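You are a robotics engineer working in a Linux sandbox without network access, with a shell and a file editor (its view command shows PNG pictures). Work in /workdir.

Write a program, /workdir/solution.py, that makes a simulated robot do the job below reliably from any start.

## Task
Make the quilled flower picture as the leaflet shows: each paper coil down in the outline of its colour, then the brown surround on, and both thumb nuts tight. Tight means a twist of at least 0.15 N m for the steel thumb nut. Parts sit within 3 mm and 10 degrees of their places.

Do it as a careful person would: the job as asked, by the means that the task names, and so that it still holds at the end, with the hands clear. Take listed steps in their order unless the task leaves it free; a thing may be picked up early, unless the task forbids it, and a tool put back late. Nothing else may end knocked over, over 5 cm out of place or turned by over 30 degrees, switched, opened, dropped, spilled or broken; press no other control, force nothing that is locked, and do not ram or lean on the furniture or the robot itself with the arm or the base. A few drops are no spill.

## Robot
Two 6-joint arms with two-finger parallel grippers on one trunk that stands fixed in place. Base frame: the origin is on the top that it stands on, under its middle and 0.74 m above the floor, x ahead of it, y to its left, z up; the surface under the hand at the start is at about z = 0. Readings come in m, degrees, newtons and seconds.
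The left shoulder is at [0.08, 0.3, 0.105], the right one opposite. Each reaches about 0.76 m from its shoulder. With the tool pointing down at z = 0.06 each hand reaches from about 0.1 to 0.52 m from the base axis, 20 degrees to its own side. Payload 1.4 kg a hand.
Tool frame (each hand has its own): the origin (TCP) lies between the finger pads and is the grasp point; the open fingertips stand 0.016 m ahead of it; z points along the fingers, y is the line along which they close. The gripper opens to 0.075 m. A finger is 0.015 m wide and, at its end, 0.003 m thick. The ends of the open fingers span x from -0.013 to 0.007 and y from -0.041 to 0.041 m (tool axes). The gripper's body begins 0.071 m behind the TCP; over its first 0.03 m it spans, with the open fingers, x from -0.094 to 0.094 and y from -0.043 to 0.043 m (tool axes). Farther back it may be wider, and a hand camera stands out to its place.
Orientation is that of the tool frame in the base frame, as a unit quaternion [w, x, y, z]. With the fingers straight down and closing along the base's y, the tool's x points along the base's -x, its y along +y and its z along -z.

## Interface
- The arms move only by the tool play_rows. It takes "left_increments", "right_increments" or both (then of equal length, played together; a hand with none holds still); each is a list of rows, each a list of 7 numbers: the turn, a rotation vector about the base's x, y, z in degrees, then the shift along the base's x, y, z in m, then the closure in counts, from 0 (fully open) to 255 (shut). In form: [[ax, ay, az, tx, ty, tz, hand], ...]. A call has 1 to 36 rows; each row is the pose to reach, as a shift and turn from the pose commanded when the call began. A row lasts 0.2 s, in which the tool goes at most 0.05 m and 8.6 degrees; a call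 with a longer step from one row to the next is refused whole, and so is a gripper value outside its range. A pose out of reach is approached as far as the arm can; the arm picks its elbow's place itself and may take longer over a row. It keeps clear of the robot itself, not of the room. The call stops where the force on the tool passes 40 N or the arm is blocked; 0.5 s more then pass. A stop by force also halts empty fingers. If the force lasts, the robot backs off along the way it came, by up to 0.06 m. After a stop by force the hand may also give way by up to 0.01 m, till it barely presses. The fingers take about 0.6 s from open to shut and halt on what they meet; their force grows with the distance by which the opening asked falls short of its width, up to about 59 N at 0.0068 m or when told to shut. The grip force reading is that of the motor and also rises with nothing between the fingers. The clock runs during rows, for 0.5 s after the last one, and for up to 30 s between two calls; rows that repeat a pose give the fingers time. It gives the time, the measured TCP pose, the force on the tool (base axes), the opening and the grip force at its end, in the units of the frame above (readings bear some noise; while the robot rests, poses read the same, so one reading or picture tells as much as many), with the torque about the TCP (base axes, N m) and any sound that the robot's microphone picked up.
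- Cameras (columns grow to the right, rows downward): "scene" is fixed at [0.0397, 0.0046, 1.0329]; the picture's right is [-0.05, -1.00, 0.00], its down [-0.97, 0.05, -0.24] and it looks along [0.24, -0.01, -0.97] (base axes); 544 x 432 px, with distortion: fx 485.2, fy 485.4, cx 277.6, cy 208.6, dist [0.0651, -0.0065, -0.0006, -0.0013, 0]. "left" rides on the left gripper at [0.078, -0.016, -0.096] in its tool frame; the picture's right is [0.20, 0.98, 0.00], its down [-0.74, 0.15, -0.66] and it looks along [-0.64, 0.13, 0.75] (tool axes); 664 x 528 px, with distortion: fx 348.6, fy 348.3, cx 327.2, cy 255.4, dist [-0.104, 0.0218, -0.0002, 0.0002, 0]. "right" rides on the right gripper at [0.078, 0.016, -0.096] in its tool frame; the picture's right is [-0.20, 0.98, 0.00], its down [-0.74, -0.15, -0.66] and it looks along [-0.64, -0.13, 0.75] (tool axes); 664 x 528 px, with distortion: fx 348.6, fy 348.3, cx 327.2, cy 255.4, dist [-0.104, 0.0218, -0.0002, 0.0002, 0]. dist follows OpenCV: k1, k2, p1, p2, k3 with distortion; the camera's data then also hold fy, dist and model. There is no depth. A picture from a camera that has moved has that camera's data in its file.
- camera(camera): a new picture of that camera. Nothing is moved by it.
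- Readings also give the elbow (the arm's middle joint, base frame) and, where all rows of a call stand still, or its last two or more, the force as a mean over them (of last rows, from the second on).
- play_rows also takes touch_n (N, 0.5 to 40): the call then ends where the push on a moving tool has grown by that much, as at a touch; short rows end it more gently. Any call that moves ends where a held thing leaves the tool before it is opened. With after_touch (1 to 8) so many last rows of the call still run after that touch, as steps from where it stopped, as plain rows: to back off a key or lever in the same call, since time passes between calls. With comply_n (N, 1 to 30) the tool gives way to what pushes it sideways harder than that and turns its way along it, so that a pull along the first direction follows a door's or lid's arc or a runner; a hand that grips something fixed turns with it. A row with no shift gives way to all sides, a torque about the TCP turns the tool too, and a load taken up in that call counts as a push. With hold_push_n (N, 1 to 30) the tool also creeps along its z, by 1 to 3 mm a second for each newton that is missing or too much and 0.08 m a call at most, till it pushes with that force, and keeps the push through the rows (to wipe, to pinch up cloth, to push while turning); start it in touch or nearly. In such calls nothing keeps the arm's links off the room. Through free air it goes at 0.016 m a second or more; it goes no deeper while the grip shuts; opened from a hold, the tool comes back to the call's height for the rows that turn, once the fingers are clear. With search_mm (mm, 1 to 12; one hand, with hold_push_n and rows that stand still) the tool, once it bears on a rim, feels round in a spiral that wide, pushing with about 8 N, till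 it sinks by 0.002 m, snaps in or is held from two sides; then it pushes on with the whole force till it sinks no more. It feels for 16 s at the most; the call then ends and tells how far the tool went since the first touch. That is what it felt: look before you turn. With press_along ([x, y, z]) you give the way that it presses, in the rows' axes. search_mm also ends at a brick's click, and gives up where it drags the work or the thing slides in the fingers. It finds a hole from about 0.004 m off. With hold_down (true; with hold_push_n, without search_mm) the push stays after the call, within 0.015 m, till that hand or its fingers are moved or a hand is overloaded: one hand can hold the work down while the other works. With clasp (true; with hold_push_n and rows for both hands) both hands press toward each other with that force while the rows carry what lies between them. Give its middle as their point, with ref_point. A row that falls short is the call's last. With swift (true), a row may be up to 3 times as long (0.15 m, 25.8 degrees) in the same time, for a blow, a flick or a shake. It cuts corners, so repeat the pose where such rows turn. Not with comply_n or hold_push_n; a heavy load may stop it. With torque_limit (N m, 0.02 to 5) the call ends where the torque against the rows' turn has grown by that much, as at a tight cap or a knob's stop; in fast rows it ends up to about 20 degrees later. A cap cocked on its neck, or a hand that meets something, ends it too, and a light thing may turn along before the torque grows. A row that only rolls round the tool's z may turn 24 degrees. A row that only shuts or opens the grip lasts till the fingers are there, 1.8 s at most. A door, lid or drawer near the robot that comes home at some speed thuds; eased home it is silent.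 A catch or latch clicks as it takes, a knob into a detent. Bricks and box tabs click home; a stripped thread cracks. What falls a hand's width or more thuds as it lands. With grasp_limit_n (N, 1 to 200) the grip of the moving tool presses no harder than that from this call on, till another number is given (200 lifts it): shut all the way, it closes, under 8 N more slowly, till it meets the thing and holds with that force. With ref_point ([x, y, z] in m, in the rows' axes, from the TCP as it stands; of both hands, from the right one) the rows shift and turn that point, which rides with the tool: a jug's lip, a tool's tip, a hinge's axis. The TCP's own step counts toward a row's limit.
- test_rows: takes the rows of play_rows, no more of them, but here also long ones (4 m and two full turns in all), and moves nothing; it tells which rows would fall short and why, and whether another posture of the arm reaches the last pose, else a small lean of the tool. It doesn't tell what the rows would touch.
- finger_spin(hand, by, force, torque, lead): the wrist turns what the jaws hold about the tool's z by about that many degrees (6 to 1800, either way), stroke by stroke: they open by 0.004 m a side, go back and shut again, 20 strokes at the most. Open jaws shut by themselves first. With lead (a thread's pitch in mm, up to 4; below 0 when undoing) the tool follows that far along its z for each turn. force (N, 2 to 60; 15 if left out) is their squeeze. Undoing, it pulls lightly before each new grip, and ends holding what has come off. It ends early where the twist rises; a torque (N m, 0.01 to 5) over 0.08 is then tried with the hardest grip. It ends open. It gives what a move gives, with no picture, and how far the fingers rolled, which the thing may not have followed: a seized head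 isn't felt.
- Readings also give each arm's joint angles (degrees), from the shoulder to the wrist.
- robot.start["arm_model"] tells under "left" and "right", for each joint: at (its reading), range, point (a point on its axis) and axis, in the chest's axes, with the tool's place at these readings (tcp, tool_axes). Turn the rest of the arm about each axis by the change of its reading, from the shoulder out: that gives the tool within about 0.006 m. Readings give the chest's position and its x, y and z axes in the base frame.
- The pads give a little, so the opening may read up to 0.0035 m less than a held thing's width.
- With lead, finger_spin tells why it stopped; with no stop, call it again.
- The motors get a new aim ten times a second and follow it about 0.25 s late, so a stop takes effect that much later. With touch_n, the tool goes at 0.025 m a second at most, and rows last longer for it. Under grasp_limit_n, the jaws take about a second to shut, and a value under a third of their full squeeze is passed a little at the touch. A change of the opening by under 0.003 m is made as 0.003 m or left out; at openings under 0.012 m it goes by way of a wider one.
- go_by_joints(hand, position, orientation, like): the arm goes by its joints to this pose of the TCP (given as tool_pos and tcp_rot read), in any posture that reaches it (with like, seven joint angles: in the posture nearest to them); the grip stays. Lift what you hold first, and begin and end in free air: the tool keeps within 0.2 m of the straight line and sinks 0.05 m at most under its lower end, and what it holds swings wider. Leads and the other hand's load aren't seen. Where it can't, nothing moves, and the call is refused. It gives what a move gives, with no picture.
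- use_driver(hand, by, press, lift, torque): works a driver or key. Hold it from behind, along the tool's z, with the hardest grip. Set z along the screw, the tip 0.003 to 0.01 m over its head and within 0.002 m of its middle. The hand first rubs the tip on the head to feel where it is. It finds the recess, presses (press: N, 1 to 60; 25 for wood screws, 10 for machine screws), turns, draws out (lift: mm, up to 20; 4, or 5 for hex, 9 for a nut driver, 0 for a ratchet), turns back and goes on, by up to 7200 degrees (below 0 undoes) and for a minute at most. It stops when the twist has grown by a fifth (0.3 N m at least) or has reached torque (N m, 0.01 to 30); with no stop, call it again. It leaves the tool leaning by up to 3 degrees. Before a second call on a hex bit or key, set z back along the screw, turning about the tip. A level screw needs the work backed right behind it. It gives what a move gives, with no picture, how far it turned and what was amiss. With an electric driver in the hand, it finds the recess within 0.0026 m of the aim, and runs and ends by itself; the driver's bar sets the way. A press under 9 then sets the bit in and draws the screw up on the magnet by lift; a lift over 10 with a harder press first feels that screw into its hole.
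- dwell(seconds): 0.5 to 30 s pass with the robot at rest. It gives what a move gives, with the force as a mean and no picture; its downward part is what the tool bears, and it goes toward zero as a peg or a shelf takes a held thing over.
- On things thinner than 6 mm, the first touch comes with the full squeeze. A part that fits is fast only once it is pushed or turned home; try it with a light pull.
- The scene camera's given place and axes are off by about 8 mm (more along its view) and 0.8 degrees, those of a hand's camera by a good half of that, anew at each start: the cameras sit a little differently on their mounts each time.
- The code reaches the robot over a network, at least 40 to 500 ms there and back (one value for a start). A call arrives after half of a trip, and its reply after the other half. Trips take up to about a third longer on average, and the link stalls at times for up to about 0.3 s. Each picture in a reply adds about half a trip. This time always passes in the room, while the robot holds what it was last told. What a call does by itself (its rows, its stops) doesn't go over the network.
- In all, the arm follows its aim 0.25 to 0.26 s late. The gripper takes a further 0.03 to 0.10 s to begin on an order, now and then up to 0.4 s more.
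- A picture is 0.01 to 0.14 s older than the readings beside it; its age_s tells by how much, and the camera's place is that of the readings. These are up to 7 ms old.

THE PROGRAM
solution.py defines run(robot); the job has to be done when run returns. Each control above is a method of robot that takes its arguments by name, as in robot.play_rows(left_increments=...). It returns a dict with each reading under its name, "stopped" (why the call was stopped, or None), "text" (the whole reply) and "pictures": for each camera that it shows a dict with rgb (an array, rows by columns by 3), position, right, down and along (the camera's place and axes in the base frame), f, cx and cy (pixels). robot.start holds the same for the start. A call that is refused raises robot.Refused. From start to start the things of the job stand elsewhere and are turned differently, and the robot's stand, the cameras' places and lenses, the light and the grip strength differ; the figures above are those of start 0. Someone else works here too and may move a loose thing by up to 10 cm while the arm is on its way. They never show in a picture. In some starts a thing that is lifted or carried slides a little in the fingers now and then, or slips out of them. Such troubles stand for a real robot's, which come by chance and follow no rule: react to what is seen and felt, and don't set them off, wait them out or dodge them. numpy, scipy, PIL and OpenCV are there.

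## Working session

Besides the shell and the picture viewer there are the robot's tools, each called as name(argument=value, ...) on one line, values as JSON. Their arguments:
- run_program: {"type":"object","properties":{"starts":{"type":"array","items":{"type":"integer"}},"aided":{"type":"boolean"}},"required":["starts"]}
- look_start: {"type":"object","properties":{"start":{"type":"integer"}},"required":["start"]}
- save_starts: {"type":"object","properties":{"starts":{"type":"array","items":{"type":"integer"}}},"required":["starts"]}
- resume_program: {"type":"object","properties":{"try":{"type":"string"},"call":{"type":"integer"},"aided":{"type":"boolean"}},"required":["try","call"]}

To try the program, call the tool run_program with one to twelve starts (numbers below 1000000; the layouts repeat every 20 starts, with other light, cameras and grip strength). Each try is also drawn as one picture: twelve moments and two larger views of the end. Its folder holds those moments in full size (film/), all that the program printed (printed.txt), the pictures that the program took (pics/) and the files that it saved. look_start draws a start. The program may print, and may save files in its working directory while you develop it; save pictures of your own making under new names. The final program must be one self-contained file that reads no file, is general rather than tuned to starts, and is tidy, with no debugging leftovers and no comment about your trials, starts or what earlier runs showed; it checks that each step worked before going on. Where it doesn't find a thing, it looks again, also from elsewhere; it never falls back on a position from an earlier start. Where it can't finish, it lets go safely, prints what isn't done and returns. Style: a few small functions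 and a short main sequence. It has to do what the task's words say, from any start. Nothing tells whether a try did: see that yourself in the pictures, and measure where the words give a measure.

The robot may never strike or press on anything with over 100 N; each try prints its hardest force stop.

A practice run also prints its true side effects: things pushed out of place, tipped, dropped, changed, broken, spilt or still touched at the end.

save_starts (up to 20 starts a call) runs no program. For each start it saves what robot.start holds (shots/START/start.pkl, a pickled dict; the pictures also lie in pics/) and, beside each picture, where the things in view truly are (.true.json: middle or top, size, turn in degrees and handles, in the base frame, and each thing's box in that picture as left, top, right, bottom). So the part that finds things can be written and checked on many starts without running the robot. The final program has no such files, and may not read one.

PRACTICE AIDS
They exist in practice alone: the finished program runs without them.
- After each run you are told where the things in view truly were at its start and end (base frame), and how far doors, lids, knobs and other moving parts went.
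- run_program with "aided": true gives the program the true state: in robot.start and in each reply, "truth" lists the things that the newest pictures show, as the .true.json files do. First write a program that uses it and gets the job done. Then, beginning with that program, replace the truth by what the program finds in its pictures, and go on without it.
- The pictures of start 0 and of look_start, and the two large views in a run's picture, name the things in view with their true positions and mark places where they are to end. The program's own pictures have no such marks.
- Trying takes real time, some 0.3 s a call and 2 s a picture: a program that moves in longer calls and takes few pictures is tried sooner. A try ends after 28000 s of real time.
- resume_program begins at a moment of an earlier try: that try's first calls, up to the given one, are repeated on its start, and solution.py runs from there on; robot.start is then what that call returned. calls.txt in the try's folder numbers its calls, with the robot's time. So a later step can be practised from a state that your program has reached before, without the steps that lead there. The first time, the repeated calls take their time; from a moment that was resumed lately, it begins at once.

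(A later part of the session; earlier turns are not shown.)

```bash
cd /workdir; cat src/e_bench.py src/f_plan.py
```

```text
# ---------------------------------------------------------------- the bench

LEAFLET_FOOT, LEAFLET_WIDTH, LEAFLET_SLOPE = 230, 420, 2.0
WORK_AREA = np.array([(-260, -540), (330, 430)])
SEARCH_SPOTS = [(0, 0)] + [(x, y) for y in (-130, -280, -420, 130, 300) for x in (-110, 40, 170)]
COUNTS = Counter([place.colour for place in FLOWER + NUTS] + ["brown"])


def first_sight(robot):
    """The newest readings, a scene picture and the camera's true pose; draws the hands back if they hide the flower."""
    reply = shown = robot.start
    for _ in range(4):
        view = View(shown["pictures"]["scene"])
        camera = find_flower(view)
        if camera is not None:
            return reply, view, camera
        back = [[0, 0, 0, -.02 * row, 0, 0, 0] for row in (1, 2, 3, 3)]
        reply = robot.play_rows(left_increments=back, right_increments=back)
        shown = robot.camera(camera="scene")
    raise Setback("the flower is not in sight")


class Bench:
    """All that is known of the room: the arms, the loose things and what is already in its place."""

    def __init__(self, robot):
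        self.robot, self.things, self.placed, self.tried = robot, [], {}, set()
        self.panel, self.tint = pose(), np.zeros(2)
        reply, view, self.camera = first_sight(robot)
        base = self.camera @ inv(view.pose)
        self.base = about(Z, yaw_of(base)) @ pose(-np.r_[inv(base)[:2, 3], 0])
        self.arms = [Arm(robot, side, self.base) for side in ("left", "right")]
        for arm in self.arms:
            arm.take_readings(reply)
        self.map_fixtures(-450, 450)

    def map_fixtures(self, leaflet_right, leaflet_left):
        self.fixed = ground = Ground()
        ground.add(BOARD, BOARD_TOP)
        ground.add(PANEL, PANEL_TOP)
        for part in rectangle(-114, 114, -20, 20), rectangle(-20, 20, -124, 124):
            ground.add(part, 25)
        for place in FLOWER:
            ground.add(rim_of(place, 3, 0), RIM_TOP)
        for stud in STUDS:
            ground.add(stud + 3.5 * COMPASS, STUD_TOP)
        for y in 190, 340:
            ground.add(rectangle(-105, 105, y - 6, y + 6), BATTEN_TOP)
        for x in range(0, 134, 4):
            ground.add(rectangle(LEAFLET_FOOT + x, 440, leaflet_right, leaflet_left), 8 + LEAFLET_SLOPE * x)
        for centre, radius in [(self.base[:2, 3], 60)] + [(arm.root[:2, 3], 48) for arm in self.arms]:
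            ground.add(centre + radius * COMPASS, 400)
        ground.add(rectangle(-600, 600, -950, -620), 600)
        ground.add(rectangle(440, 600, -950, 950), 600)
        ground.add(rectangle(-200, 600, 435, 950), 125)

    def ground(self, without=None, margin=0):
        ground = Ground()
        ground.map[:] = self.fixed.map
        for thing in self.things + list(self.placed.values()):
            for part in [] if thing is without else thing.shape.parts:
                part = carried(thing.pose, part)
                ground.add(part, part[:, 2].max(), margin and margin + 2 * thing.rough)
        return ground

    def park(self, arm):
        """Folds an arm out to its side, as far as there is room."""
        if not arm.parked:
            tools = arm.root @ about(Z, arm.outward * np.arange(75, -1, -15)) @ pose((180, 0, 50)) @ DOWN
            ground = self.ground()
            free = ground.clearance(tools, hand(FULL_OPENING)) > 0
            arm.travel(tools[free.argmax() if free.any() else -1], ground)
            arm.parked = True

    def take(self, arm=None):
        """Parks all arms but this one."""
        for other in self.arms:
            if other is not arm:
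                self.park(other)
        return arm

    @property
    def landmarks(self):
        marks = PANEL_MARKS.copy()
        marks[:, :3] = carried(self.panel, marks[:, :3])
        return np.vstack([GRID_MARKS, marks])

    def look(self, arm):
        """A picture that updates the hand's pose and that of the panel, which has some play in its holder."""
        view, ground = arm.picture(), self.ground()
        arm.locate_camera(view, self.landmarks, ground)
        fit = track_thing(view, in_sight(PANEL_MARKS, view, ground, 220), self.panel,
                          spread((.5, .5, 0), (0, 0, .3)), 2, view.log[..., 2], 3)
        if fit.found.sum() > 50 and fit.found.mean() > .6:
            self.panel = fit.pose
        return view

    def scene(self):
        view = View(self.robot.camera(camera="scene")["pictures"]["scene"], self.tint)
        view.pose = self.camera
        return view

    def board_tint(self, view):
        """A camera's colour cast, from the bare board in its picture."""
        points = at_height(lattice(np.arange(-80, 200, 12.5), np.arange(-387, 150, 12.5)), BOARD_TOP)
        points = points[view.sees(points) & ~self.ground().hides(points, view.pose[:3, 3])]
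        return np.median(sample(view.chroma, view.project(points)), 0) - BOARD_CHROMA if len(points) > 20 else 0

    def measure_room(self):
        """Fixes the scene camera's pose and colour cast, and finds where the leaflet stands."""
        self.take()
        view = self.scene()
        self.camera = view.pose = track(view.log[..., 2], lambda T, points: view.project(points, T),
                                        in_sight(self.landmarks, view, self.ground(), 2000), view.pose,
                                        spread(15, 1.5), 6).pose
        self.tint = self.tint + self.board_tint(view)
        view, ys = self.scene(), np.arange(-500, 500, 2.)
        sheet = np.array([[(LEAFLET_FOOT + 6 + z / LEAFLET_SLOPE, y, z) for y in ys] for z in range(0, 90, 3)])
        pixels = view.project(sheet)
        white = (norm(sample(view.chroma, pixels), axis=-1) < .15) & (sample(view.grey, pixels) > 4.8)
        middle = ys[np.convolve(np.minimum(white.mean(0), .15), np.ones(LEAFLET_WIDTH // 2), "same").argmax()]
        self.map_fixtures(middle - LEAFLET_WIDTH / 2 - 12, middle + LEAFLET_WIDTH / 2 + 12)
        self.survey(view, SHAPES)

    def go_see(self, spot, distance, yaw=0.0, arms=None, opening=FULL_OPENING):
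        """Points a hand at a spot, turned by about yaw from straight out; gives the arm that does it."""
        choices, ground, options = lattice(yaw + np.arange(-90, 91, 15), np.arange(0, 46, 5)), self.ground(), []
        for arm in arms or self.arms:
            out = spot - arm.root[:3, 3]
            tools = (pose(spot, np.degrees(np.arctan2(out[1], out[0])) * Z) @ about(Y, -choices[:, 1])
                     @ about(Z, choices[:, 0]) @ DOWN @ pose((-10, 0, -distance)))
            costs = effort(arm, tools, ground, FULL_OPENING) + np.abs(choices - (yaw, 0)) @ (.2, .3) + 8 * arm.parked
            options.append((costs.min(), arm, tools[costs.argmin()]))
        cost, arm, tool = min(options, key=lambda option: option[0])
        if cost == np.inf:
            raise Setback("that spot can't be looked at")
        self.take(arm).travel(tool, ground, opening)
        return arm

    def calibrate(self, arm):
        """Looks at the flower from several sides until the hand knows its fingers and its place."""
        fingers = places = 0
        for yaw, distance, opening in ((0, 150, 75), (60, 130, 45), (-60, 110, 30), (30, 170, 60), (-30, 120, 50)):
            self.go_see(np.array([-10, 0, PANEL_TOP]), distance, yaw, [arm], opening)
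            view = arm.picture()
            fingers += arm.measure_mount(view)
            camera = None if places else find_flower(view)
            if places or camera is not None:
                start = None if places else camera @ inv(arm.mount)
                located = arm.locate_camera(view, self.landmarks, self.ground(), start)
                arm.tint = arm.tint + located * self.board_tint(view)
                places += located
            if fingers >= 2 and places >= 3:
                break
        return fingers > 0 and places > 0

    # ---- loose things

    def painted(self, view, colour):
        """A mask of the panel's own patches of a colour, and of coils that are in place."""
        mask = np.zeros_like(view.hidden)
        for place in FLOWER:
            if place.colour == colour:
                view.cover(mask, np.vstack([rim_of(place, 1.5, z) for z in (PANEL_TOP, RIM_TOP)]), 1)
        for thing in self.placed.values():
            view.cover(mask, thing.corners, 2)
        for stem in STEMS if colour == "green" else []:
            view.cover(mask, at_height(np.array(stem), PANEL_TOP), 1 + 2 * view.scale(np.zeros(3)))
        return mask

    def in_work_area(self, spot):
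        inside = (WORK_AREA[0] < spot[:2]).all() and (spot[:2] < WORK_AREA[1]).all()
        return inside and spot[2] < (62 if spot[0] < LEAFLET_FOOT else 15)

    def coil_blobs(self, view, colour, scale):
        """Blobs of a colour that may be a loose coil, with their places, and a mask of what can't be told."""
        unknown = self.painted(view, colour) | view.hidden
        found = []
        for blob in blobs(view.coloured(colour) & ~unknown, 1 + 3.5 * scale):
            spot = self.fixed.hit(view, blob.mean(0), 10)
            size = len(blob) / view.scale(spot) ** 2 / (SHAPES[colour].length * SHAPES[colour].width)
            vivid = np.percentile(norm(sample(view.chroma, blob), axis=1), 85) > 1.3 * HUES[colour][2]
            if self.in_work_area(spot) and .25 < size < 4 and vivid:
                found.append((blob, spot))
        unknown[[0, -1]] = unknown[:, [0, -1]] = 1
        return found, unknown

    def loose(self, colour):
        return [thing for thing in self.things if thing.colour == colour]

    def sightings(self, view, colour):
        """Poses of the loose things of a colour that a picture shows, the clearest first."""
        if colour == "brown":
            return [T for T in [find_surround(view)] if T is not None]
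        if colour == "steel":
            frames = [HOME] + [thing.pose for thing in self.loose("brown")]
            holes = carried(np.array(frames), SURROUND.feet).reshape(-1, 3)
            spots = nut_faces(view, self.fixed, np.r_[WORK_AREA.mean(0), 30], np.ptp(WORK_AREA, axis=0) / 2)
            return [pose(spot) for spot in spots if self.in_work_area(spot) and norm((holes - spot)[:, :2], axis=1).min() > 9]
        found, unknown = self.coil_blobs(view, colour, view.scale(view.on_level(view.middle, 25)[0]))
        fits = [fit_coil(view, SHAPES[colour], blob, unknown, self.fixed) for blob, _ in found]
        return [T for _, T in sorted(fits, key=lambda fit: fit[0])]

    def survey(self, view, colours):
        """Adds what a picture newly shows; things that are out of sight are kept."""
        for colour in colours:
            count, known = COUNTS[colour] - sum(place.colour == colour for place in self.placed), self.loose(colour)
            seen = [next((thing for thing in known if apart(thing.pose, T) < 14), Thing(colour, T))
                    for T in (self.sightings(view, colour) if count else [])]
            self.things = [thing for thing in self.things if thing not in known] + list(dict.fromkeys(seen + known))[:count]

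    def fit_near(self, view, thing):
        """The pose of a thing that lies about where it was, or None."""
        was, ground = thing.pose, self.ground(thing)
        if thing.shape is SURROUND:
            return fit_surround(view, ground, was)
        if thing.shape is NUT:
            return fit_nut(view, ground, was)
        for place in FLOWER:
            if place.colour == thing.colour and apart(place.pose, was) < 12:
                T = fit_place(view, thing.shape, self.panel @ place.pose)[0]
                if T is not None:
                    return T
        found, unknown = self.coil_blobs(view, thing.colour, view.scale(was[:3, 3]))
        close = [blob for blob, spot in found if apart(pose(spot), was) < 30]
        return fit_coil(view, thing.shape, max(close, key=len), unknown, ground, was[:3, 2])[1] if close else None

    def observe(self, arm, thing):
        """Takes a close look at a thing; it is forgotten if it isn't about where it was."""
        T = self.fit_near(self.look(arm), thing)
        if T is None:
            self.things.remove(thing)
            raise Setback(f"the {thing.colour} part is not where it was")
        thing.pose, thing.rough = T, False

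    def find(self, colour, home):
        """The loose thing of a colour nearest to home; looks again with the arms away, and with the hands."""
        if len(self.loose(colour)) < COUNTS[colour] - sum(place.colour == colour for place in self.placed):
            self.take()
        self.survey(self.scene(), [other for other in SHAPES if other != "brown" or colour == "brown"])
        for spot in at_height(np.array(SEARCH_SPOTS), BOARD_TOP):
            if not self.loose(colour):
                self.survey(self.look(self.go_see(spot, 170)), [colour])
        if not self.loose(colour):
            raise Setback(f"no {colour} part is in sight")
        return min(self.loose(colour), key=lambda thing: apart(thing.pose, home))

    def inspect(self, place):
        """Looks, if need be from several sides, what is in a place; tells whether it sits as it should."""
        for yaw in 0, 45, -45:
            view = self.look(self.go_see(place.pose[:3, 3], 55, yaw))
            T, sits = fit_place(view, place.shape, self.panel @ place.pose)
            note("inspect", place.colour, sits, None if T is None else gap(self.panel @ place.pose, T)[:3], None if T is None else slant(T))
            if T is not None:
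                break
        self.placed.pop(place, None)
        if T is not None:
            self.things = [thing for thing in self.things if thing.colour != place.colour or apart(thing.pose, T) > 16]
            if sits:
                self.placed[place] = Thing(place.colour, self.panel @ place.pose, rough=False)
            else:
                self.things.insert(0, Thing(place.colour, T))
        return sits


# ---------------------------------------------------------------- planning grasps

PLAY, ROLL = 12, (40, -32)
Grasps = namedtuple("Grasps", "tools width costs rolls")
Move = namedtuple("Move", "cost arm tool width roll release final")


def effort(arm, tools, ground, opening):
    """How awkward tool poses are for an arm; infinite where it can't reach or the hand would hit something."""
    costs = np.full(tools.shape[:-2], np.inf)
    likely = joints_for(inv(arm.root) @ tools)[1] > -12
    likely[likely] = ground.clearance(tools[likely], hand(opening)) > .5
    if likely.any():
        room = arm.solve(tools[likely])[2]
        costs[likely] = np.where(room > 2.5, np.maximum(0, 12 - room), np.inf)
    return costs


def on_side(thing):
    return 50 <= slant(thing.pose) < 130


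def grasps(thing, turn, tilts, floor):
    """Tool poses, in the thing's frame, that pinch it with level jaws, floor mm above its lowest point.

    At turn 0 the jaws close across a flat thing, or on the faces of one that lies on its side.
    A positive tilt lowers the camera."""
    across = thing.pose[:3, 2 if on_side(thing) else 1]
    headings = np.degrees(np.arctan2(across[1], across[0])) + turn + np.array([-90, 90])
    if thing.shape.round and not on_side(thing):
        headings = np.arange(0, 360, 20)
    choices = lattice(headings, tilts)
    tools = about(Z, choices[:, 0]) @ DOWN @ about(Y, -choices[:, 1]) @ pose((1, 0, 5 - TIP))
    spans = tools[:, :3, 1] @ (thing.corners - thing.pose[:3, 3]).T
    touching = [np.exp(side - side.max(1, keepdims=True)) for side in (spans, -spans)]
    places = sum(weights @ thing.corners / weights.sum(1, keepdims=True) for weights in touching) / 2
    places[:, 2] = thing.corners[:, 2].min() + floor - carried(tools, finger(1, 0))[..., 2].min(1)
    return Grasps(inv(thing.pose) @ pose(places) @ tools, np.ptp(spans, axis=1).max(), .2 * np.abs(choices[:, 1]),
                  np.zeros(len(tools)))


def carrying_grasps(thing):
    """All grasps that will do to move a thing somewhere else."""
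    turns = {0: 0} if thing.shape.round and not on_side(thing) else {0: 0, 90: 8, 14: 12, -14: 12, 78: 14, 102: 14,
                                                                    66: 20, 114: 20}
    sets = [(grasps(thing, turn, range(-30, 41, 10), floor), cost + floor)
            for turn, cost in turns.items() for floor in (3, 7, 11)]
    return [found._replace(costs=found.costs + cost) for found, cost in sets]


def useful_grasps(thing):
    """The grasps that bring a thing on: into its place if it is upright, else a quarter roll toward that."""
    if thing.upright:
        found = grasps(thing, 0, (-10, 0, 10, 20), thing.shape.floor)
        return found._replace(costs=3 * found.costs)
    found = grasps(thing, 90, ROLL, 3)
    rolls = np.resize([ROLL[0] - ROLL[1], ROLL[1] - ROLL[0]], len(found.tools))
    after = slant(thing.pose @ found.tools @ about(Y, rolls) @ inv(found.tools))
    return found._replace(costs=np.where(after < slant(thing.pose) - 40, 8 * (rolls < 0), np.inf), rolls=rolls)


def ending_efforts(bench, arm, thing, found, goals):
    """For each grasp and goal, the effort of letting the thing go there."""
    if not thing.upright:
        return np.zeros((len(found.tools), 1))
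    tools = goals @ found.tools[:, None]
    return effort(arm, tools, bench.ground(thing), found.width + 7) + .03 * np.abs(arm.solve(tools)[1][..., 5])


def free_spots(bench, ground):
    """Level places with room round them, those near both arms first."""
    spots = at_height(lattice(np.arange(-230, 190, 15), np.arange(-330, 200, 15)), 0)
    spots[:, 2] = ground.height(spots)
    inner, outer = (ground.height(spots[:, None] + at_height(np.vstack([r * COMPASS for r in radii]), 0)) - spots[:, 2:]
                    for radii in ((8, 16, 24), (32, 42)))
    spots = spots[(np.abs(inner).max(1) == 0) & (outer.max(1) <= 12) & (spots[:, 2] <= PANEL_TOP)]
    spots = spots[np.argsort(norm(spots - carried(bench.base, np.array([(260, 0, 0)])), axis=1))]
    chosen = []
    for spot in spots:
        if len(chosen) < 30 and all(norm(spot - other) > 35 for other in chosen):
            chosen.append(spot)
    return np.array(chosen)


def best_set_down(bench, arm, thing, grasp, width, roll, goals):
    """Where and how to put a thing down, rolled in the hand, so that the step after is easy: cost and pose."""
    ground = bench.ground(thing, 2)
    spots, yaws = free_spots(bench, ground), about(Z, np.arange(0, 360, 30))

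    def laid(angle):
        T = thing.pose @ grasp @ about(Y, angle) @ inv(grasp)
        T[:3, 3] = 0
        return (pose(spots)[:, None] @ yaws @ resting(thing.shape, T, .5)).reshape(-1, 4, 4)

    releases, rests = laid(roll), laid(90 * np.sign(roll))
    costs = effort(arm, releases @ grasp, ground, width + PLAY)
    costs += np.repeat(.15 * np.arange(len(spots)) + 4 * (spots[:, 2] == 0), len(yaws))
    usable = np.argsort(costs)[:min(200, np.isfinite(costs).sum())]
    if not len(usable):
        return np.inf, None
    then = Thing(thing.colour, rests[usable[0]])
    found, outlook = useful_grasps(then), np.full(len(usable), 60.)
    for other in bench.arms:
        ends = found.costs + ending_efforts(bench, other, then, found, goals).min(1)
        best = np.argsort(ends, kind="stable")[:6]
        starts = effort(other, rests[usable, None] @ found.tools[best], ground, found.width + PLAY + 4)
        outlook = np.minimum(outlook, (1.5 * starts + ends[best]).min(1) + 2 * (other is not arm))
    costs = costs[usable] + outlook
    return costs.min(), releases[usable[costs.argmin()]]


def ranked_picks(bench, thing, sets):
    """The grasps that some arm can take, the easiest first."""
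    ground, picks = bench.ground(thing, 2), []
    for arm in bench.arms:
        for found in sets:
            tools = thing.pose @ found.tools
            way = np.minimum(.1 * np.abs(gap(arm.tool, tools)).sum(1), 8) + 3 * arm.parked
            costs = found.costs + way + effort(arm, tools, ground, found.width + PLAY)
            picks += [(costs[i], arm, found, i) for i in np.flatnonzero(costs < np.inf)]
    return sorted(picks, key=lambda pick: pick[0])


def plan(bench, thing, goal):
    """The best next move: straight to a goal if possible, else a roll, else a carry to a better spot."""
    goals = goal @ about(Z, thing.shape.twists)
    useful, moves = useful_grasps(thing), []
    picks = ranked_picks(bench, thing, [useful])
    if thing.upright:
        ends = {arm: ending_efforts(bench, arm, thing, useful, goals) for arm in bench.arms}
        moves = [Move(cost + ends[arm][i].min(), arm, thing.pose @ useful.tools[i], useful.width, 0,
                      goals[ends[arm][i].argmin()], True) for cost, arm, _, i in picks]
        picks = []
    for _ in range(2):
        for cost, arm, found, i in picks[:4]:
            more, release = best_set_down(bench, arm, thing, found.tools[i], found.width, found.rolls[i], goals)
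            moves.append(Move(cost + more + 40, arm, thing.pose @ found.tools[i], found.width, found.rolls[i],
                              release, False))
        best = min(moves, key=lambda move: move.cost, default=None)
        if best and best.cost < np.inf:
            return best
        picks = ranked_picks(bench, thing, carrying_grasps(thing))
    raise Setback(f"the {thing.colour} part can't be grasped")
```

```bash
cd /workdir; cat src/g_acts.py; cat dev.py; cat mk.sh build.sh; cat tr.py show.py replay.py ed.py
```

```text
# ---------------------------------------------------------------- carrying parts

DITHER = np.array([(0, 0), (0, 0), (1.2, 0), (-1.2, 0), (0, 1), (0, -1)])


def approach(bench, thing, goal):
    """Brings the open fingers just over a thing, planning anew after each look."""
    for _ in range(8):
        move = plan(bench, thing, goal)
        arm, opening = bench.take(move.arm), move.width + PLAY
        depth = thing.corners[:, 2].max() + 4 - carried(move.tool, finger(1, opening))[:, 2].min()
        close, far = move.tool @ pose(depth / move.tool[2, 2] * Z), arm.lifted((move.tool @ pose(-45 * Z))[None])[0]
        if not thing.rough and near(arm.tool, close, 6, 12) and abs(arm.opening - opening) < 5:
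            return move
        if not thing.rough and (near(arm.tool, far, 25, 30) or near(arm.tool, close, 12, 30)):
            arm.set_opening(opening)
            arm.glide(close, 12)
        else:
            arm.travel(far, bench.ground(), opening + 10)
        bench.observe(arm, thing)
    raise Setback(f"the {thing.colour} part looks different each time")


def pick(arm, thing, tool, width):
    arm.glide(tool, 6)
    if not near(arm.tool, tool, 1, 1):
        arm.glide(tool)
    thing.rough = True
    arm.grip(thing.shape.force, width)
    arm.load, thing.held = thing, inv(arm.tool) @ thing.pose


def square(thing):
    """Allows for the jaws, which centre an upright thing and set it square to them."""
    handle = thing.held @ pose(thing.shape.handle)
    roll = np.degrees(np.arctan(handle[1, 2] / handle[2, 2]))
    thing.held = nudge(handle, (0, -handle[1, 3], 0, roll, 0, 0)) @ pose(-thing.shape.handle)


def release(arm, play):
    """Opens the hand by a little and rises."""
    arm.load = None
    arm.open_to(arm.opening + play if arm.opening > 5 else FULL_OPENING / 2)
    arm.rise()


def lay_down(bench, thing, T):
    """Notes that a thing was let go at a pose and has tipped onto its nearest side."""
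    fall = unit(np.cross(Z, T[:3, 2])) * (90 * round(slant(T) / 90) - slant(T))
    T = nudge(T, np.r_[0, 0, 0, fall])
    thing.pose, thing.rough = raised(T, -bench.ground(thing).clearance(T, thing.shape.corners)), True


def let_go(bench):
    """After a setback: lowers what a hand still holds onto what lies under it, and opens the hand."""
    for arm in bench.arms:
        thing, arm.load = arm.load, None
        if thing is not None:
            points = np.vstack([carried(thing.held, thing.shape.corners), hand(arm.opening + 8)])
            drop = max(bench.ground(thing).clearance(arm.tool, points), 0)
            lay_down(bench, thing, arm.tool @ thing.held)
            if arm.opening > 5:
                arm.glide(raised(arm.tool, -drop), 5)
        if arm.closure == SHUT:
            release(arm, 8)


def set_down(bench, arm, goal):
    thing = arm.load
    tool = goal @ inv(thing.held)
    arm.travel(raised(tool, 10), bench.ground(thing))
    thing.pose = arm.tool @ thing.held
    bench.look(arm)
    arm.glide(tool, 5)
    lay_down(bench, thing, arm.tool @ thing.held)
    release(arm, PLAY + 1)


def in_hand(bench, arm):
    """Looks how the load lies between the fingers; only a clear slide is allowed to change its height or tilt."""
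    thing = arm.load
    thing.pose = arm.tool @ thing.held
    view = bench.look(arm)
    view.pose = arm.mount
    if thing.shape is SURROUND:
        fit = fit_bar(view, thing.held)
    else:
        view.hidden[:] = 0
        twist = 20 if thing.shape.round else 4
        fit = track_face(view, thing.shape, thing.held, spread((1.5, .7, 0), (0, 0, twist)), 5)
        free = track_face(view, thing.shape, thing.held, spread((3, 1, 3), (3, 10, twist)), 8)
        slide = gap(fit.pose, free.pose)
        note("  in hand", fit.score, gap(thing.held, fit.pose)[[0, 1, 5]], "free", free.score, slide[:5], arm.opening)
        if free.score > fit.score + .03 and (abs(slide[2]) > 3 or abs(slide[4]) > 5):
            fit = free
    if fit.score > .7 * getattr(thing.shape, "clear", .5):
        thing.held = fit.pose
    thing.pose = arm.tool @ thing.held


def carry_to(bench, arm, goal, feet):
    """Moves the load to a pose on the panel, looks, and gives how far these of its points are off."""
    thing = arm.load
    if thing.shape.round:
        goal = goal @ about(Z, yaw_of(thing.pose) - yaw_of(bench.panel @ goal))
    arm.glide(bench.panel @ goal @ inv(thing.held), 4)
    in_hand(bench, arm)
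    off = carried(thing.pose, feet) - carried(bench.panel @ goal, feet)
    note("   off", goal[2, 3], off[0], off[-1], arm.reply[arm.side + "_ft_force"])
    return off


def lower_into(bench, arm, above, below, feet, shifts=None):
    """Lines the load up and lowers it; where it catches, lifts it and tries a little beside. Tells whether it went in."""
    if shifts is None:
        shifts = pose(at_height(DITHER, 0) @ about(Z, yaw_of(arm.tool))[:3, :3].T)
    for shift in shifts:
        for tolerance in .6, .8, 1, np.inf:
            if norm(carry_to(bench, arm, shift @ above, feet)[:, :2], axis=1).max() < tolerance:
                break
        if carry_to(bench, arm, shift @ below, feet)[:, 2].max() < 2.8:
            return True
    return False


def seat(bench, arm, goal):
    thing = arm.load
    square(thing)
    arm.travel(raised(goal, thing.shape.depth + 13) @ inv(thing.held), bench.ground(thing))
    in_hand(bench, arm)
    if not lower_into(bench, arm, raised(goal, thing.shape.depth + 2), goal, thing.shape.feet):
        raise Setback(f"the {thing.colour} part keeps catching")
    release(arm, 8)


def bring(bench, place):
    """Gets a loose coil or nut into its place, over as many moves as that takes."""
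    thing = bench.find(place.colour, place.pose)
    for _ in range(6):
        move = approach(bench, thing, place.pose)
        note(thing.colour, move.arm.side, "final" if move.final else "relay", move.roll, thing.pose[:3, 3], round(slant(thing.pose)), "tilt", round(180 - slant(move.tool)))
        pick(move.arm, thing, move.tool, move.width)
        if move.final:
            bench.tried.add(place)
            return seat(bench, move.arm, move.release)
        set_down(bench, move.arm, move.release)


def fill(bench, place):
    """Sees to it that a part sits in its place; tells whether one does."""
    if place in bench.tried and bench.inspect(place):
        return True
    bring(bench, place)
    return bench.inspect(place)


# ---------------------------------------------------------------- the surround

def surround_grasp(bench, surround):
    """The easiest grasp across a hole: the arm, the surround turned so that it is the first hole, grasp and home."""
    ground, options = bench.ground(surround), []
    for turn, heading, tilt, end in lattice((0, 180), (0, 180), (-10, 0, 10, 20), (0, 180)):
        start, home = surround.pose @ about(Z, turn), HOME @ about(Z, end)
        grasp = (pose(SURROUND.handle + (abs(tilt) / 10 - 3) * Z, heading * Z) @ DOWN @ about(Y, -tilt)
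                 @ pose(-TIP * Z))
        tools = np.array([raised(T, height) @ grasp for T in (start, home) for height in (0, 45)])
        cost = .3 * abs(tilt) + norm(gap(start, home)[3:])
        options += [(cost + effort(arm, tools, ground, SURROUND.width + 8).sum(), arm, start, grasp, home)
                    for arm in bench.arms]
    cost, *best = min(options, key=lambda option: option[0])
    if cost == np.inf:
        raise Setback("the surround can't be grasped")
    return best


def lift_surround(bench, surround):
    """Takes the surround up clear of the studs; gives the arm and the pose where it belongs."""
    arm, surround.pose, grasp, home = surround_grasp(bench, surround)
    note(arm.side, gap(DOWN, grasp))
    bench.take(arm).travel(raised(surround.pose, 20) @ grasp, bench.ground(), SURROUND.width + 14)
    if fit_bar(bench.look(arm), surround.pose).score < .4:
        bench.things.remove(surround)
        raise Setback("the surround is not where it was")
    pick(arm, surround, surround.pose @ grasp, SURROUND.width)
    square(surround)
    arm.glide(raised(arm.tool, STUD_TOP + 10 - surround.corners[:, 2].min()))
    in_hand(bench, arm)
    return arm, home


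def thread_surround(bench, arm, home):
    """Lowers the hole in the hand over its stud, then the other hole, then both over the studs' shoulders."""
    def hung(first, second):
        return home @ pose((first + second) / 2 * Z, np.degrees((first - second) / np.ptp(STUDS[:, 1])) * X)

    stud, feet = home @ pose(SURROUND.handle), SURROUND.feet
    swings = stud @ about(Z, [0, 0, .4, -.4, .8, -.8]) @ inv(stud)
    arm.glide(hung(34, 40) @ inv(arm.load.held), 15)
    in_hand(bench, arm)
    if not (lower_into(bench, arm, hung(27, 34), hung(18, 28), feet[:1])
            and lower_into(bench, arm, hung(18, 27.5), hung(16, 16), feet[1:], swings)):
        raise Setback("the surround keeps catching")
    if lower_into(bench, arm, hung(14.5, 14.5), hung(6, 6), feet):
        arm.glide(bench.panel @ hung(1, 1) @ inv(arm.load.held), 4)
    arm.load.pose = bench.panel @ home
    release(arm, 9)


def surround_sits(bench, surround):
    bench.observe(bench.go_see(surround.pose[:3, 3], 150), surround)
    return any(near(surround.pose, bench.panel @ HOME @ about(Z, end), 2.5, 1.5) for end in (0, 180))


def lay_surround(bench):
    surround = bench.find("brown", HOME)
    if not surround_sits(bench, surround):
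        thread_surround(bench, *lift_surround(bench, surround))
        return surround_sits(bench, surround)
    return True


# ---------------------------------------------------------------- the nuts

TWIST, STROKES = .3, 24


def stroke(arm, nut):
    """Upright tool poses that turn a nut clockwise over the wrist's range and lean on it a little."""
    out = nut[:3, 3] - arm.root[:3, 3]
    yaws = np.degrees(np.arctan2(out[1], out[0])) + np.linspace(80, -80, 23)
    return pose(nut[:3, 3] - 4 * Z, np.outer(yaws, Z)) @ DOWN @ pose((1, 0, -TIP))


def tighten(bench, place):
    """Turns a nut in strokes until it is down on the surround and has twice held against the twist."""
    ground, opening, stops = bench.ground(bench.placed[place]), NUT.width + 8, 0
    arm = bench.take(min(bench.arms, key=lambda arm: effort(arm, stroke(arm, place.pose), ground, opening).max()))
    arm.travel(raised(stroke(arm, place.pose)[0], 15), ground, opening)
    for _ in range(STROKES):
        nut = fit_place(bench.look(arm), NUT, bench.panel @ place.pose)[0]
        if nut is None:
            raise Setback("the nut is not on its stud")
        tools = stroke(arm, nut)
        if not near(arm.tool, tools[0], 1.5, 5):
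            arm.glide(tools[0], 5)
        arm.grip(NUT.force, NUT.width)
        stops = 0 if arm.play(arm.solve(tools[1:])[0], torque_limit=TWIST) else stops + 1
        note("  turned", nut[2, 3], stops, gap(tools[-1], arm.tool)[[0, 1, 2, 5]], arm.reply[arm.side + "_ft_force"], arm.reply[arm.side + "_ft_torque"][2])
        if stops >= 2 and nut[2, 3] < SURROUND_TOP + NUT.height / 2 + 2:
            release(arm, 9)
            return True
        arm.open_to(opening)
        arm.follow(tools[np.abs(gap(tools, arm.tool)[:, 5]).argmin()::-1], 8)
    arm.rise()
    return False


def fasten(bench, place):
    return fill(bench, place) and tighten(bench, place)


# ---------------------------------------------------------------- the job

def persist(bench, step, *arguments, tries=8):
    """Repeats a step until it tells that it has worked."""
    for _ in range(tries):
        try:
            let_go(bench)
            if step(bench, *arguments):
                return True
        except Setback as setback:
            print("Setback:", setback)
    return False


def get_ready(bench):
    bench.measure_room()
    return all(bench.calibrate(arm) for arm in bench.arms)


def withdraw(bench):
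    bench.take()
    return True


def make_picture(bench):
    """Does the steps in the leaflet's order and gives what is left undone."""
    if not persist(bench, get_ready, tries=3):
        return "everything, as the hands can't find their bearings"
    for place in FLOWER:
        persist(bench, fill, place)
    missing = [place.colour for place in FLOWER if not persist(bench, fill, place, tries=4)]
    if missing:
        return f"the coils ({', '.join(missing)}), the surround and the nuts"
    if not persist(bench, lay_surround):
        return "the surround and the nuts"
    loose = sum(not persist(bench, fasten, place) for place in NUTS)
    return f"{loose} of the nuts" if loose else None


def run(robot):
    try:
        bench = Bench(robot)
    except Setback as setback:
        print("Nothing is done:", setback)
        return
    undone = make_picture(bench)
    persist(bench, withdraw, tries=3)
    print(f"Not done: {undone}." if undone else "The picture is finished.")




# ======== development wrapper
import pickle as _pickle, time as _time, traceback as _tb, builtins as _bi, zlib as _zlib, base64 as _b64, io as _io
_run = run
STATE = None


class _Proxy:
    def __init__(self, robot):
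        self._r, self.start, self.Refused = robot, robot.start, robot.Refused
        self.log = [("start", {}, self._strip(robot.start))]

    def _strip(self, r):
        r = dict(r)
        if r.get("pictures"):
            r["pictures"] = {k: {a: b for a, b in p.items() if a != "rgb"} for k, p in r["pictures"].items()}
        return r

    def __getattr__(self, name):
        def call(**kw):
            try:
                r = getattr(self._r, name)(**kw)
            except self.Refused as e:
                self.log.append((name, kw, str(e)))
                raise
            self.log.append((name, kw, self._strip(r)))
            return r
        return call


def print(*words):
    _bi.print(f"[{len(_P.log) - 1}]", *[np.round(w, 1) if isinstance(w, np.ndarray) else round(float(w), 2) if isinstance(w, (float, np.floating)) else w for w in words])


note = print


def _plain(o):
    if isinstance(o, Place):
        return ("#", (FLOWER + NUTS).index(o))
    if isinstance(o, dict):
        return {_plain(k): _plain(v) for k, v in o.items()}
    if isinstance(o, set):
        return {_plain(k) for k in o}
    if isinstance(o, (Bench, Arm, Thing, Ground)):
        return ("@", type(o).__name__, {k: _plain(v) for k, v in vars(o).items() if k not in ("robot", "shape", "reply")})
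    return [_plain(v) for v in o] if isinstance(o, list) else o


def _live(o, robot):
    if isinstance(o, tuple) and len(o) == 2 and isinstance(o[0], str) and o[0] == "#":
        return (FLOWER + NUTS)[o[1]]
    if isinstance(o, dict):
        return {_live(k, robot): _live(v, robot) for k, v in o.items()}
    if isinstance(o, set):
        return {_live(k, robot) for k in o}
    if isinstance(o, tuple) and len(o) == 3 and isinstance(o[0], str) and o[0] == "@":
        x = object.__new__(globals()[o[1]])
        vars(x).update({k: _live(v, robot) for k, v in o[2].items()}, robot=robot, reply=robot.start)
        if o[1] == "Thing":
            x.shape = SHAPES[x.colour]
        return x
    return [_live(v, robot) for v in o] if isinstance(o, list) else o


def checkpoint(bench):
    if type(_P._r).__name__ != "Replay":
        open(f"ckpt_{len(_P.log) - 1}.txt", "w").write(_b64.b64encode(_zlib.compress(_pickle.dumps(_plain(bench)))).decode())


def restored(robot):
    return _live(_pickle.loads(_zlib.decompress(_b64.b64decode(STATE))), robot)


def _checked(f):
    def g(bench, *a):
        checkpoint(bench)
        return f(bench, *a)
    return g


bring, lay_surround, tighten = _checked(bring), _checked(lay_surround), _checked(tighten)


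def run(robot):
    global _P
    np.set_printoptions(suppress=True, linewidth=200)
    _P = _Proxy(robot)
    t0 = _time.process_time()
    try:
        _run(_P) if STATE is None else resume(restored(_P))
    except Exception:
        _bi.print(_tb.format_exc())
    finally:
        print("cpu", round(_time.process_time() - t0), "robot time", [r["time"] for _, _, r in _P.log if isinstance(r, dict) and "time" in r][-1])
        if type(robot).__name__ != "Replay":
            _pickle.dump(_P.log, open("log.pkl", "wb"))
# mk.sh experiment.py checkpoint.txt
sh build.sh; (cat $1; echo; echo "STATE = '$(cat $2)'") >> solution.py
cat src/?_*.py > quill.py
cat quill.py dev.py > solution.py
import pickle, sys, numpy as np
def trace(folder,name,a,b):
    L=pickle.load(open(folder+'/log.pkl','rb'))
    pc=np.array([t for t in L[0][2]['truth'] if t['name']=='picture panel'][0]['centre'])*1000; pc[2]=0
    last=None
    for i,(n,k,r) in enumerate(L):
        if a<=i<=b and isinstance(r,dict) and n=='camera':
            now=[(np.round(np.array(t['centre'])*1000-pc).astype(int).tolist(),t.get('yaw'),t.get('tilt'),[round(1000*z) for z in t.get('foot_top_z',[])]) for t in r.get('truth',[]) if name in t['name']]
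            if now!=last: print(i,k['camera'],now)
            last=now
if __name__=='__main__': trace(sys.argv[1],sys.argv[2],int(sys.argv[3]),int(sys.argv[4]))
import sys
from replay import *
from mont import mont
def pics(folder,ids,cols=3,scale=.8,crop=None,out='v/a.png'):
    r=Replay(folder); ims=[]
    for i in ids:
        j=max(k for k in r.files if k<=i); im=cv2.imread(r.files[j])
        if crop: im=im[crop[1]:crop[3],crop[0]:crop[2]].copy()
        cv2.putText(im,str(j),(5,im.shape[0]-6),0,.5,(0,0,255),1); ims.append(im)
    mont(ims,out,cols,scale)
if __name__=='__main__':
    a=sys.argv
    pics(a[1],[int(x) for x in a[2].split(',')],int(a[3]) if len(a)>3 else 3,float(a[4]) if len(a)>4 else .8,[int(x) for x in a[5].split(',')] if len(a)>5 else None)
import pickle, numpy as np, cv2, glob, sys, importlib.util
class Done(BaseException): pass
class Replay:
    replay=True
    class Refused(Exception): pass
    def __init__(self, folder, stop=10**9):
        self.folder=folder; self.entries=pickle.load(open(folder+'/log.pkl','rb')); self.i=0; self.stop=stop
        files=sorted(f for f in glob.glob(folder+'/pics/*.png') if '/000_' not in f)
        self.files=dict(zip([i for i,e in enumerate(self.entries) if e[0]=='camera'],files))
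        self.start=self.reply(0)
    def reply(self,i):
        r=self.entries[i][2]
        if isinstance(r,str): raise self.Refused(r)
        r=dict(r)
        if r.get('pictures'):
            r['pictures']={k:dict(p,rgb=cv2.imread(self.files[i] if i else f'{self.folder}/pics/000_{k}.png')[...,::-1]) for k,p in r['pictures'].items()}
        return r
    def __getattr__(self,name):
        def call(**kw):
            self.i+=1
            if self.i>=len(self.entries) or self.i>self.stop: raise Done()
            n,k,_=self.entries[self.i]
            if n!=name or k.get('camera')!=kw.get('camera'): print('DIVERGED at',self.i,n,name); raise Done()
            return self.reply(self.i)
        return call
def load(path):
    spec=importlib.util.spec_from_file_location('prog',path); m=importlib.util.module_from_spec(spec); spec.loader.exec_module(m); return m
def upto(folder,stop,path=None,quiet=True):
    """replays and returns (module, frames at the moment of call stop+1)"""
    m=load(path or folder+'/solution.py'); r=Replay(folder,stop)
    import io,contextlib
    try:
        with contextlib.redirect_stdout(io.StringIO() if quiet else sys.stdout): m.run(r)
    except Done as e:
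        tb=e.__traceback__; frames={}
        while tb: frames[tb.tb_frame.f_code.co_name]=tb.tb_frame.f_locals; tb=tb.tb_next
        return m,frames
    return m,None
def sub(f,*pairs):
    import glob
    f=glob.glob(f'/workdir/src/{f}_*.py')[0]; s=open(f).read()
    for a,b in zip(pairs[::2],pairs[1::2]):
        assert s.count(a)==1,(f,s.count(a),a)
        s=s.replace(a,b)
    open(f,'w').write(s)
def between(f,a,b,new):
    import glob
    f=glob.glob(f'/workdir/src/{f}_*.py')[0]; s=open(f).read()
    assert s.count(a)==1,(f,s.count(a),a)
    i=s.index(a); j=s.index(b,i+1) if b else len(s)
    open(f,'w').write(s[:i]+new+s[j:])
```

```bash
cd /workdir; ls runs/013_start0 | head -30; grep -v "in hand\|   off\|turned" runs/013_start0/printed.txt | cut -c1-170 | head -90
```

```text
calls.txt
ckpt_111.txt
ckpt_138.txt
ckpt_162.txt
ckpt_198.txt
ckpt_20.txt
ckpt_223.txt
ckpt_246.txt
ckpt_307.txt
ckpt_316.txt
ckpt_345.txt
ckpt_402.txt
ckpt_431.txt
ckpt_455.txt
ckpt_478.txt
ckpt_49.txt
ckpt_587.txt
ckpt_621.txt
ckpt_659.txt
ckpt_730.txt
ckpt_738.txt
ckpt_746.txt
ckpt_77.txt
ckpt_841.txt
ckpt_919.txt
ckpt_929.txt
film
film.png
log.pkl
pics
[29] yellow left final 0 [ -19.6 -199.5   24.6] 0 tilt 0
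[49] inspect yellow True [ 0.1 -0.  -0.8] 0.39
[63] orange right final 0 [  -0.4 -259.5   24.5] 0 tilt 10
[77] inspect orange True [ 0.5 -0.2 -0.5] 0.35
[82] red right relay 0.0 [-109.1 -392.    24.7] 0 tilt 0
[96] red left final 0 [-78.3 -91.4  36.4] 0 tilt 0
[111] inspect red True [0.1 0.3 0.5] 0.59
[118] blue right final 0 [  -0.5 -392.1   24.6] 0 tilt 20
[138] inspect blue True [-0.1 -0.2 -0.1] 0.56
[153] purple right final 0 [  62.8 -263.6   24.7] 0 tilt 20
[157] Setback: the right arm stopped: out of reach
[162] inspect purple True [ 0.8  0.5 -0.7] 0.26
[169] pink right relay 72 [-137.4 -196.4   10.3] 90 tilt 40
[183] pink left final 0 [-76.8 -94.   36.4] 0 tilt 0
[198] inspect pink True [ 0.3 -0.1 -0.4] 0.98
[206] green right final 0 [  26.7 -156.2   24.3] 1 tilt 0
[223] inspect green True [ 1.  -0.7 -0.6] 3.02
[228] green right final 0 [ 195.7 -235.5   24.5] 1 tilt 10
[246] inspect green True [ 1.2  0.4 -1.5] 3.31
[251] teal right final 0 [170.8 -97.1  23.9] 0 tilt 20
[298] Setback: the teal part keeps catching
[303] inspect teal False None None
[305] inspect teal False None None
[307] inspect teal False None None
[310] Setback: the teal part is not where it was
[312] inspect teal False None None
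[314] inspect teal False None None
[316] inspect teal False None None
[323] teal right final 0 [-118.2 -349.1   24.3] 0 tilt 0
[343] inspect teal False [-0.3  0.3  5.3] 20.13
[345] inspect teal False [-0.2  0.4  5.1] 19.84
[355] teal right final 0 [-24.5 -65.1  41. ] 20 tilt 0
[397] Setback: the teal part keeps catching
[402] inspect teal True [0.7 0.1 0.1] 1.56
[431] Setback: the teal part looks different each time
[455] Setback: the teal part looks different each time
[478] Setback: the teal part looks different each time
[497] teal left relay 72 [-47.5 -96.1  36. ] 180 tilt 40
[510] teal left relay 72 [-85.1 -89.6  37.3] 89 tilt 40
[521] teal left final 0 [-84.  -92.6  36.4] 0 tilt 0
[582] Setback: the teal part keeps catching
[587] inspect teal False [-0.4  2.8 -0. ] 18.59
[592] teal left final 0 [-23.2  67.9  36. ] 24 tilt 0
[596] Setback: the left arm stopped: stopped in row 4 (left hand): the held thing left the tool; the commanded pose is now the measured one
[601] inspect teal True [ 0.5 -0.5 -0.8] 0.3
[603] inspect yellow True [ 0.  -0.4 -0.5] 0.4
[605] inspect orange True [ 0.4 -0.8 -0.3] 0.88
[607] inspect red True [-0.2  0.   0.6] 1.07
[609] inspect blue True [-0.8 -0.6  1. ] 2.91
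[611] inspect purple True [ 1.1 -0.5 -0.9] 1.76
[613] inspect pink True [ 0.3 -0.3 -0.4] 1.03
[615] inspect green True [ 1.4 -1.  -1.3] 2.32
[617] inspect green True [ 2.  -0.5 -1.9] 4.73
[619] inspect teal True [ 0.7 -0.5 -0.6] 0.83
[621] inspect teal True [ 0.3 -0.5 -0.6] 0.24
[624] surround 0.63 0.65 [  0.2 265.6  30.    0.    0.   -0.1]
[624] left [ -0.  103.   12.7   0.    0.    0. ]
[626]   bar 1.0 0.53 [-1.2  0.3] [0.0, 0.0, 0.1]
[630]   bar 0.98 0.57 [1.6 0.1] [-0.0, 0.0, -0.1]
[632]   bar 0.97 0.63 [-0.  0.] [-0.0, 0.0, -0.02]
[634]   bar 0.98 0.62 [0. 0.] [-0.0, 0.0, -0.0]
[636]   bar 0.98 0.63 [-0. -0.] [-0.0, 0.0, -0.02]
[638]   bar 0.98 0.64 [-0.  0.] [0.0, 0.0, 0.03]
[640]   bar 0.98 0.64 [-0.  -0.1] [-0.0, -0.0, -0.0]
[642]   bar 0.95 0.61 [0. 0.] [-0.0, 0.0, -0.0]
[644]   bar 0.96 0.63 [-0. -0.] [-0.0, 0.0, -0.01]
[646]   bar 0.94 0.23 [ 0.1 -0. ] [-0.0, 0.0, -0.14]
[648]   bar 0.95 0.29 [-0.  0.] [0.0, 0.0, 0.15]
[650]   bar 0.94 0.58 [-0. -0.] [-0.0, -0.0, -0.0]
[652]   bar 0.93 0.65 [0.1 0. ] [0.0, -0.0, 0.01]
[654]   bar 0.03 0.45 [0. 0.] [0.0, 0.0, 0.01]
[659] surround 0.54 0.69 [ 0.3  0.6 34.   0.   0.   0. ]
[665] steel left final 0 [172.3 176.7  22.8] 0 tilt 0
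[725] Setback: the steel part keeps catching
[730] inspect steel True [ 0.4  0.  -1. ] 0.0
[734] Setback: the part isn't properly between the fingers
[738] inspect steel True [-0.1  0.2 -1.3] 0.0
[742] Setback: the part isn't properly between the fingers
[746] inspect steel True [-0.1  0.3 -1. ] 0.0
[847] steel left final 0 [202.6  45.   23. ] 0 tilt 0
[912] Setback: the steel part keeps catching
[917] inspect steel False None None
[919] inspect steel True [ 0.  -0.5  0.6] 0.0
[923] Setback: the left arm stopped: stopped in row 1 (left hand): the held thing left the tool; the commanded pose is now the measured one
[927] inspect steel False None None
[929] inspect steel True [-0.4  0.2  1. ] 0.0
[1031] The picture is finished.
[1031] cpu 92 robot time 1714.0
```

```bash
cd /workdir; awk -F'[][]' '$2>=251 && $2<=298' runs/013_start0/printed.txt | cut -c1-170; python tr.py runs/013_start0 "teal" 250 312 | cut -c1-200
```

```text
[251] teal right final 0 [170.8 -97.1  23.9] 0 tilt 20
[256]   in hand 0.75 [-3.1 -0.8  0.3] free 0.76 [ 1.   0.2 -1.3 -2.4 -0.6] 17.0
[258]   in hand 0.73 [-0.  0.  0.] free 0.75 [ 1.1  0.2 -1.4 -2.  -0.6] 17.0
[258]    off 45.5 [-1.1 -0.1 -1.7] [-1.1 -0.1 -1.7] [1.5, 2.3, -0.3]
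[260]   in hand 0.75 [ 0.  -0.  -0.5] free 0.76 [ 1.   0.2 -1.3 -2.  -0.4] 17.0
[260]    off 45.5 [0.2 1.4 0.7] [0.2 1.4 0.7] [-1.1, -2.4, -0.9]
[262]   in hand 0.75 [-0.   0.  -0.3] free 0.76 [ 0.9  0.2 -1.2 -2.1 -0.6] 17.0
[262]    off 45.5 [-0.4  0.6 -0.5] [-0.4  0.6 -0.5] [1.5, 0.2, 1.4]
[264]   in hand 0.75 [-0.3  0.   0.2] free 0.74 [ 1.2  0.2 -1.4 -2.3  1. ] 17.0
[264]    off 36.5 [-0.2  1.   4.3] [-0.2  1.   4.3] [1.3, 1.9, 7.5]
[266]   in hand 0.71 [-0.  -0.  -0.4] free 0.72 [ 1.2  0.2 -1.4 -1.7  0.9] 17.0
[266]    off 45.5 [-0.2  0.1 -1.3] [-0.2  0.1 -1.3] [-3.2, -3.8, -1.3]
[268]   in hand 0.7 [-0.2 -0.  -0.2] free 0.71 [ 1.6  0.3 -1.7 -2.1  2. ] 17.0
[268]    off 36.5 [0.3 0.7 4.1] [0.3 0.7 4.1] [2.0, 2.0, 8.7]
[270]   in hand 0.71 [-0.  0. -0.] free 0.71 [ 1.6  0.3 -1.7 -2.   2.1] 17.0
[270]    off 45.5 [-0.6 -0.2 -3.2] [-0.6 -0.2 -3.2] [0.9, 0.4, -1.9]
[272]   in hand 0.68 [-0.  -0.   0.3] free 0.7 [ 1.4  0.2 -1.5 -1.8  2.1] 17.0
[272]    off 45.5 [-0.1  0.1 -1.1] [-0.1  0.1 -1.1] [-1.1, 0.1, -0.8]
[274]   in hand 0.72 [-0.   0.1  0.1] free 0.73 [ 1.4  0.2 -1.5 -1.6  2.1] 17.0
[274]    off 36.5 [-0.1 -0.3  4.2] [-0.1 -0.3  4.2] [1.6, 2.5, 8.3]
[276]   in hand 0.7 [-0.   0.  -0.1] free 0.72 [ 1.6  0.2 -1.6 -1.5  2.3] 17.0
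[276]    off 45.5 [ 0.7 -0.1 -1.8] [ 0.7 -0.1 -1.8] [-2.3, -1.9, -0.5]
[278]   in hand 0.68 [0.  0.  0.5] free 0.69 [ 1.8  0.2 -1.9 -1.5  2.4] 17.0
[278]    off 45.5 [ 0.9  0.  -1.4] [ 0.9  0.  -1.4] [-2.3, -1.7, -0.8]
[280]   in hand 0.7 [ 0.  -0.  -0.8] free 0.72 [ 1.5  0.2 -1.6 -1.   2.1] 17.0
[280]    off 45.5 [ 1.4 -0.4 -0.5] [ 1.4 -0.4 -0.5] [-3.1, -5.1, -1.2]
[282]   in hand 0.7 [-0.   0.   0.2] free 0.71 [ 1.6  0.2 -1.8 -1.8  2.2] 17.0
[282]    off 45.5 [-0.2 -0.7 -1.4] [-0.2 -0.7 -1.4] [2.3, 2.2, 0.1]
[284]   in hand 0.73 [ 0.  -0.  -0.2] free 0.73 [ 1.4  0.2 -1.5 -1.5  2. ] 17.0
[284]    off 36.5 [ 0.3 -0.1  4. ] [ 0.3 -0.1  4. ] [2.4, 2.4, 8.4]
[286]   in hand 0.71 [-0.  -0.1 -1.1] free 0.73 [ 1.7  0.3 -1.8 -1.4  2.3] 17.0
[286]    off 45.5 [-0.4  0.7 -2.3] [-0.4  0.7 -2.3] [0.0, 0.9, -1.9]
[288]   in hand 0.69 [-0.   0.1  1. ] free 0.71 [ 1.6  0.2 -1.7 -1.7  2.3] 17.0
[288]    off 45.5 [-0.6  0.7 -0. ] [-0.6  0.7 -0. ] [-1.2, -0.6, -1.3]
[290]   in hand 0.71 [ 0.  -0.  -0.4] free 0.72 [ 1.5  0.3 -1.6 -1.7  2.2] 17.0
[290]    off 45.5 [-0.2 -0.2 -0.6] [-0.2 -0.2 -0.6] [1.9, 2.2, 0.9]
[292]   in hand 0.72 [-0.  -0.  -0.9] free 0.73 [ 1.4  0.2 -1.4 -1.5  2.2] 17.0
[292]    off 36.5 [-0.3 -0.4  4.1] [-0.3 -0.4  4.1] [-2.2, -2.0, 4.2]
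[294]   in hand 0.71 [-0.   0.   1.2] free 0.71 [ 1.6  0.2 -1.7 -1.8  2.2] 17.0
[294]    off 45.5 [ 1.1 -1.6 -2.7] [ 1.1 -1.6 -2.7] [-0.3, -0.5, -1.2]
[296]   in hand 0.69 [-0.  -0.   0.1] free 0.71 [ 1.4  0.1 -1.5 -1.1  2.3] 17.0
[296]    off 45.5 [ 0.4 -0.3 -0.4] [ 0.4 -0.3 -0.4] [0.4, -0.2, -1.9]
[298]   in hand 0.73 [ 0.  -0.1 -1.3] free 0.73 [ 1.2  0.2 -1.2 -1.1  2. ] 17.0
[298]    off 36.5 [-0.5 -0.4  4.1] [-0.5 -0.4  4.1] [3.2, 3.4, 7.2]
[298] Setback: the teal part keeps catching
251 right []
```

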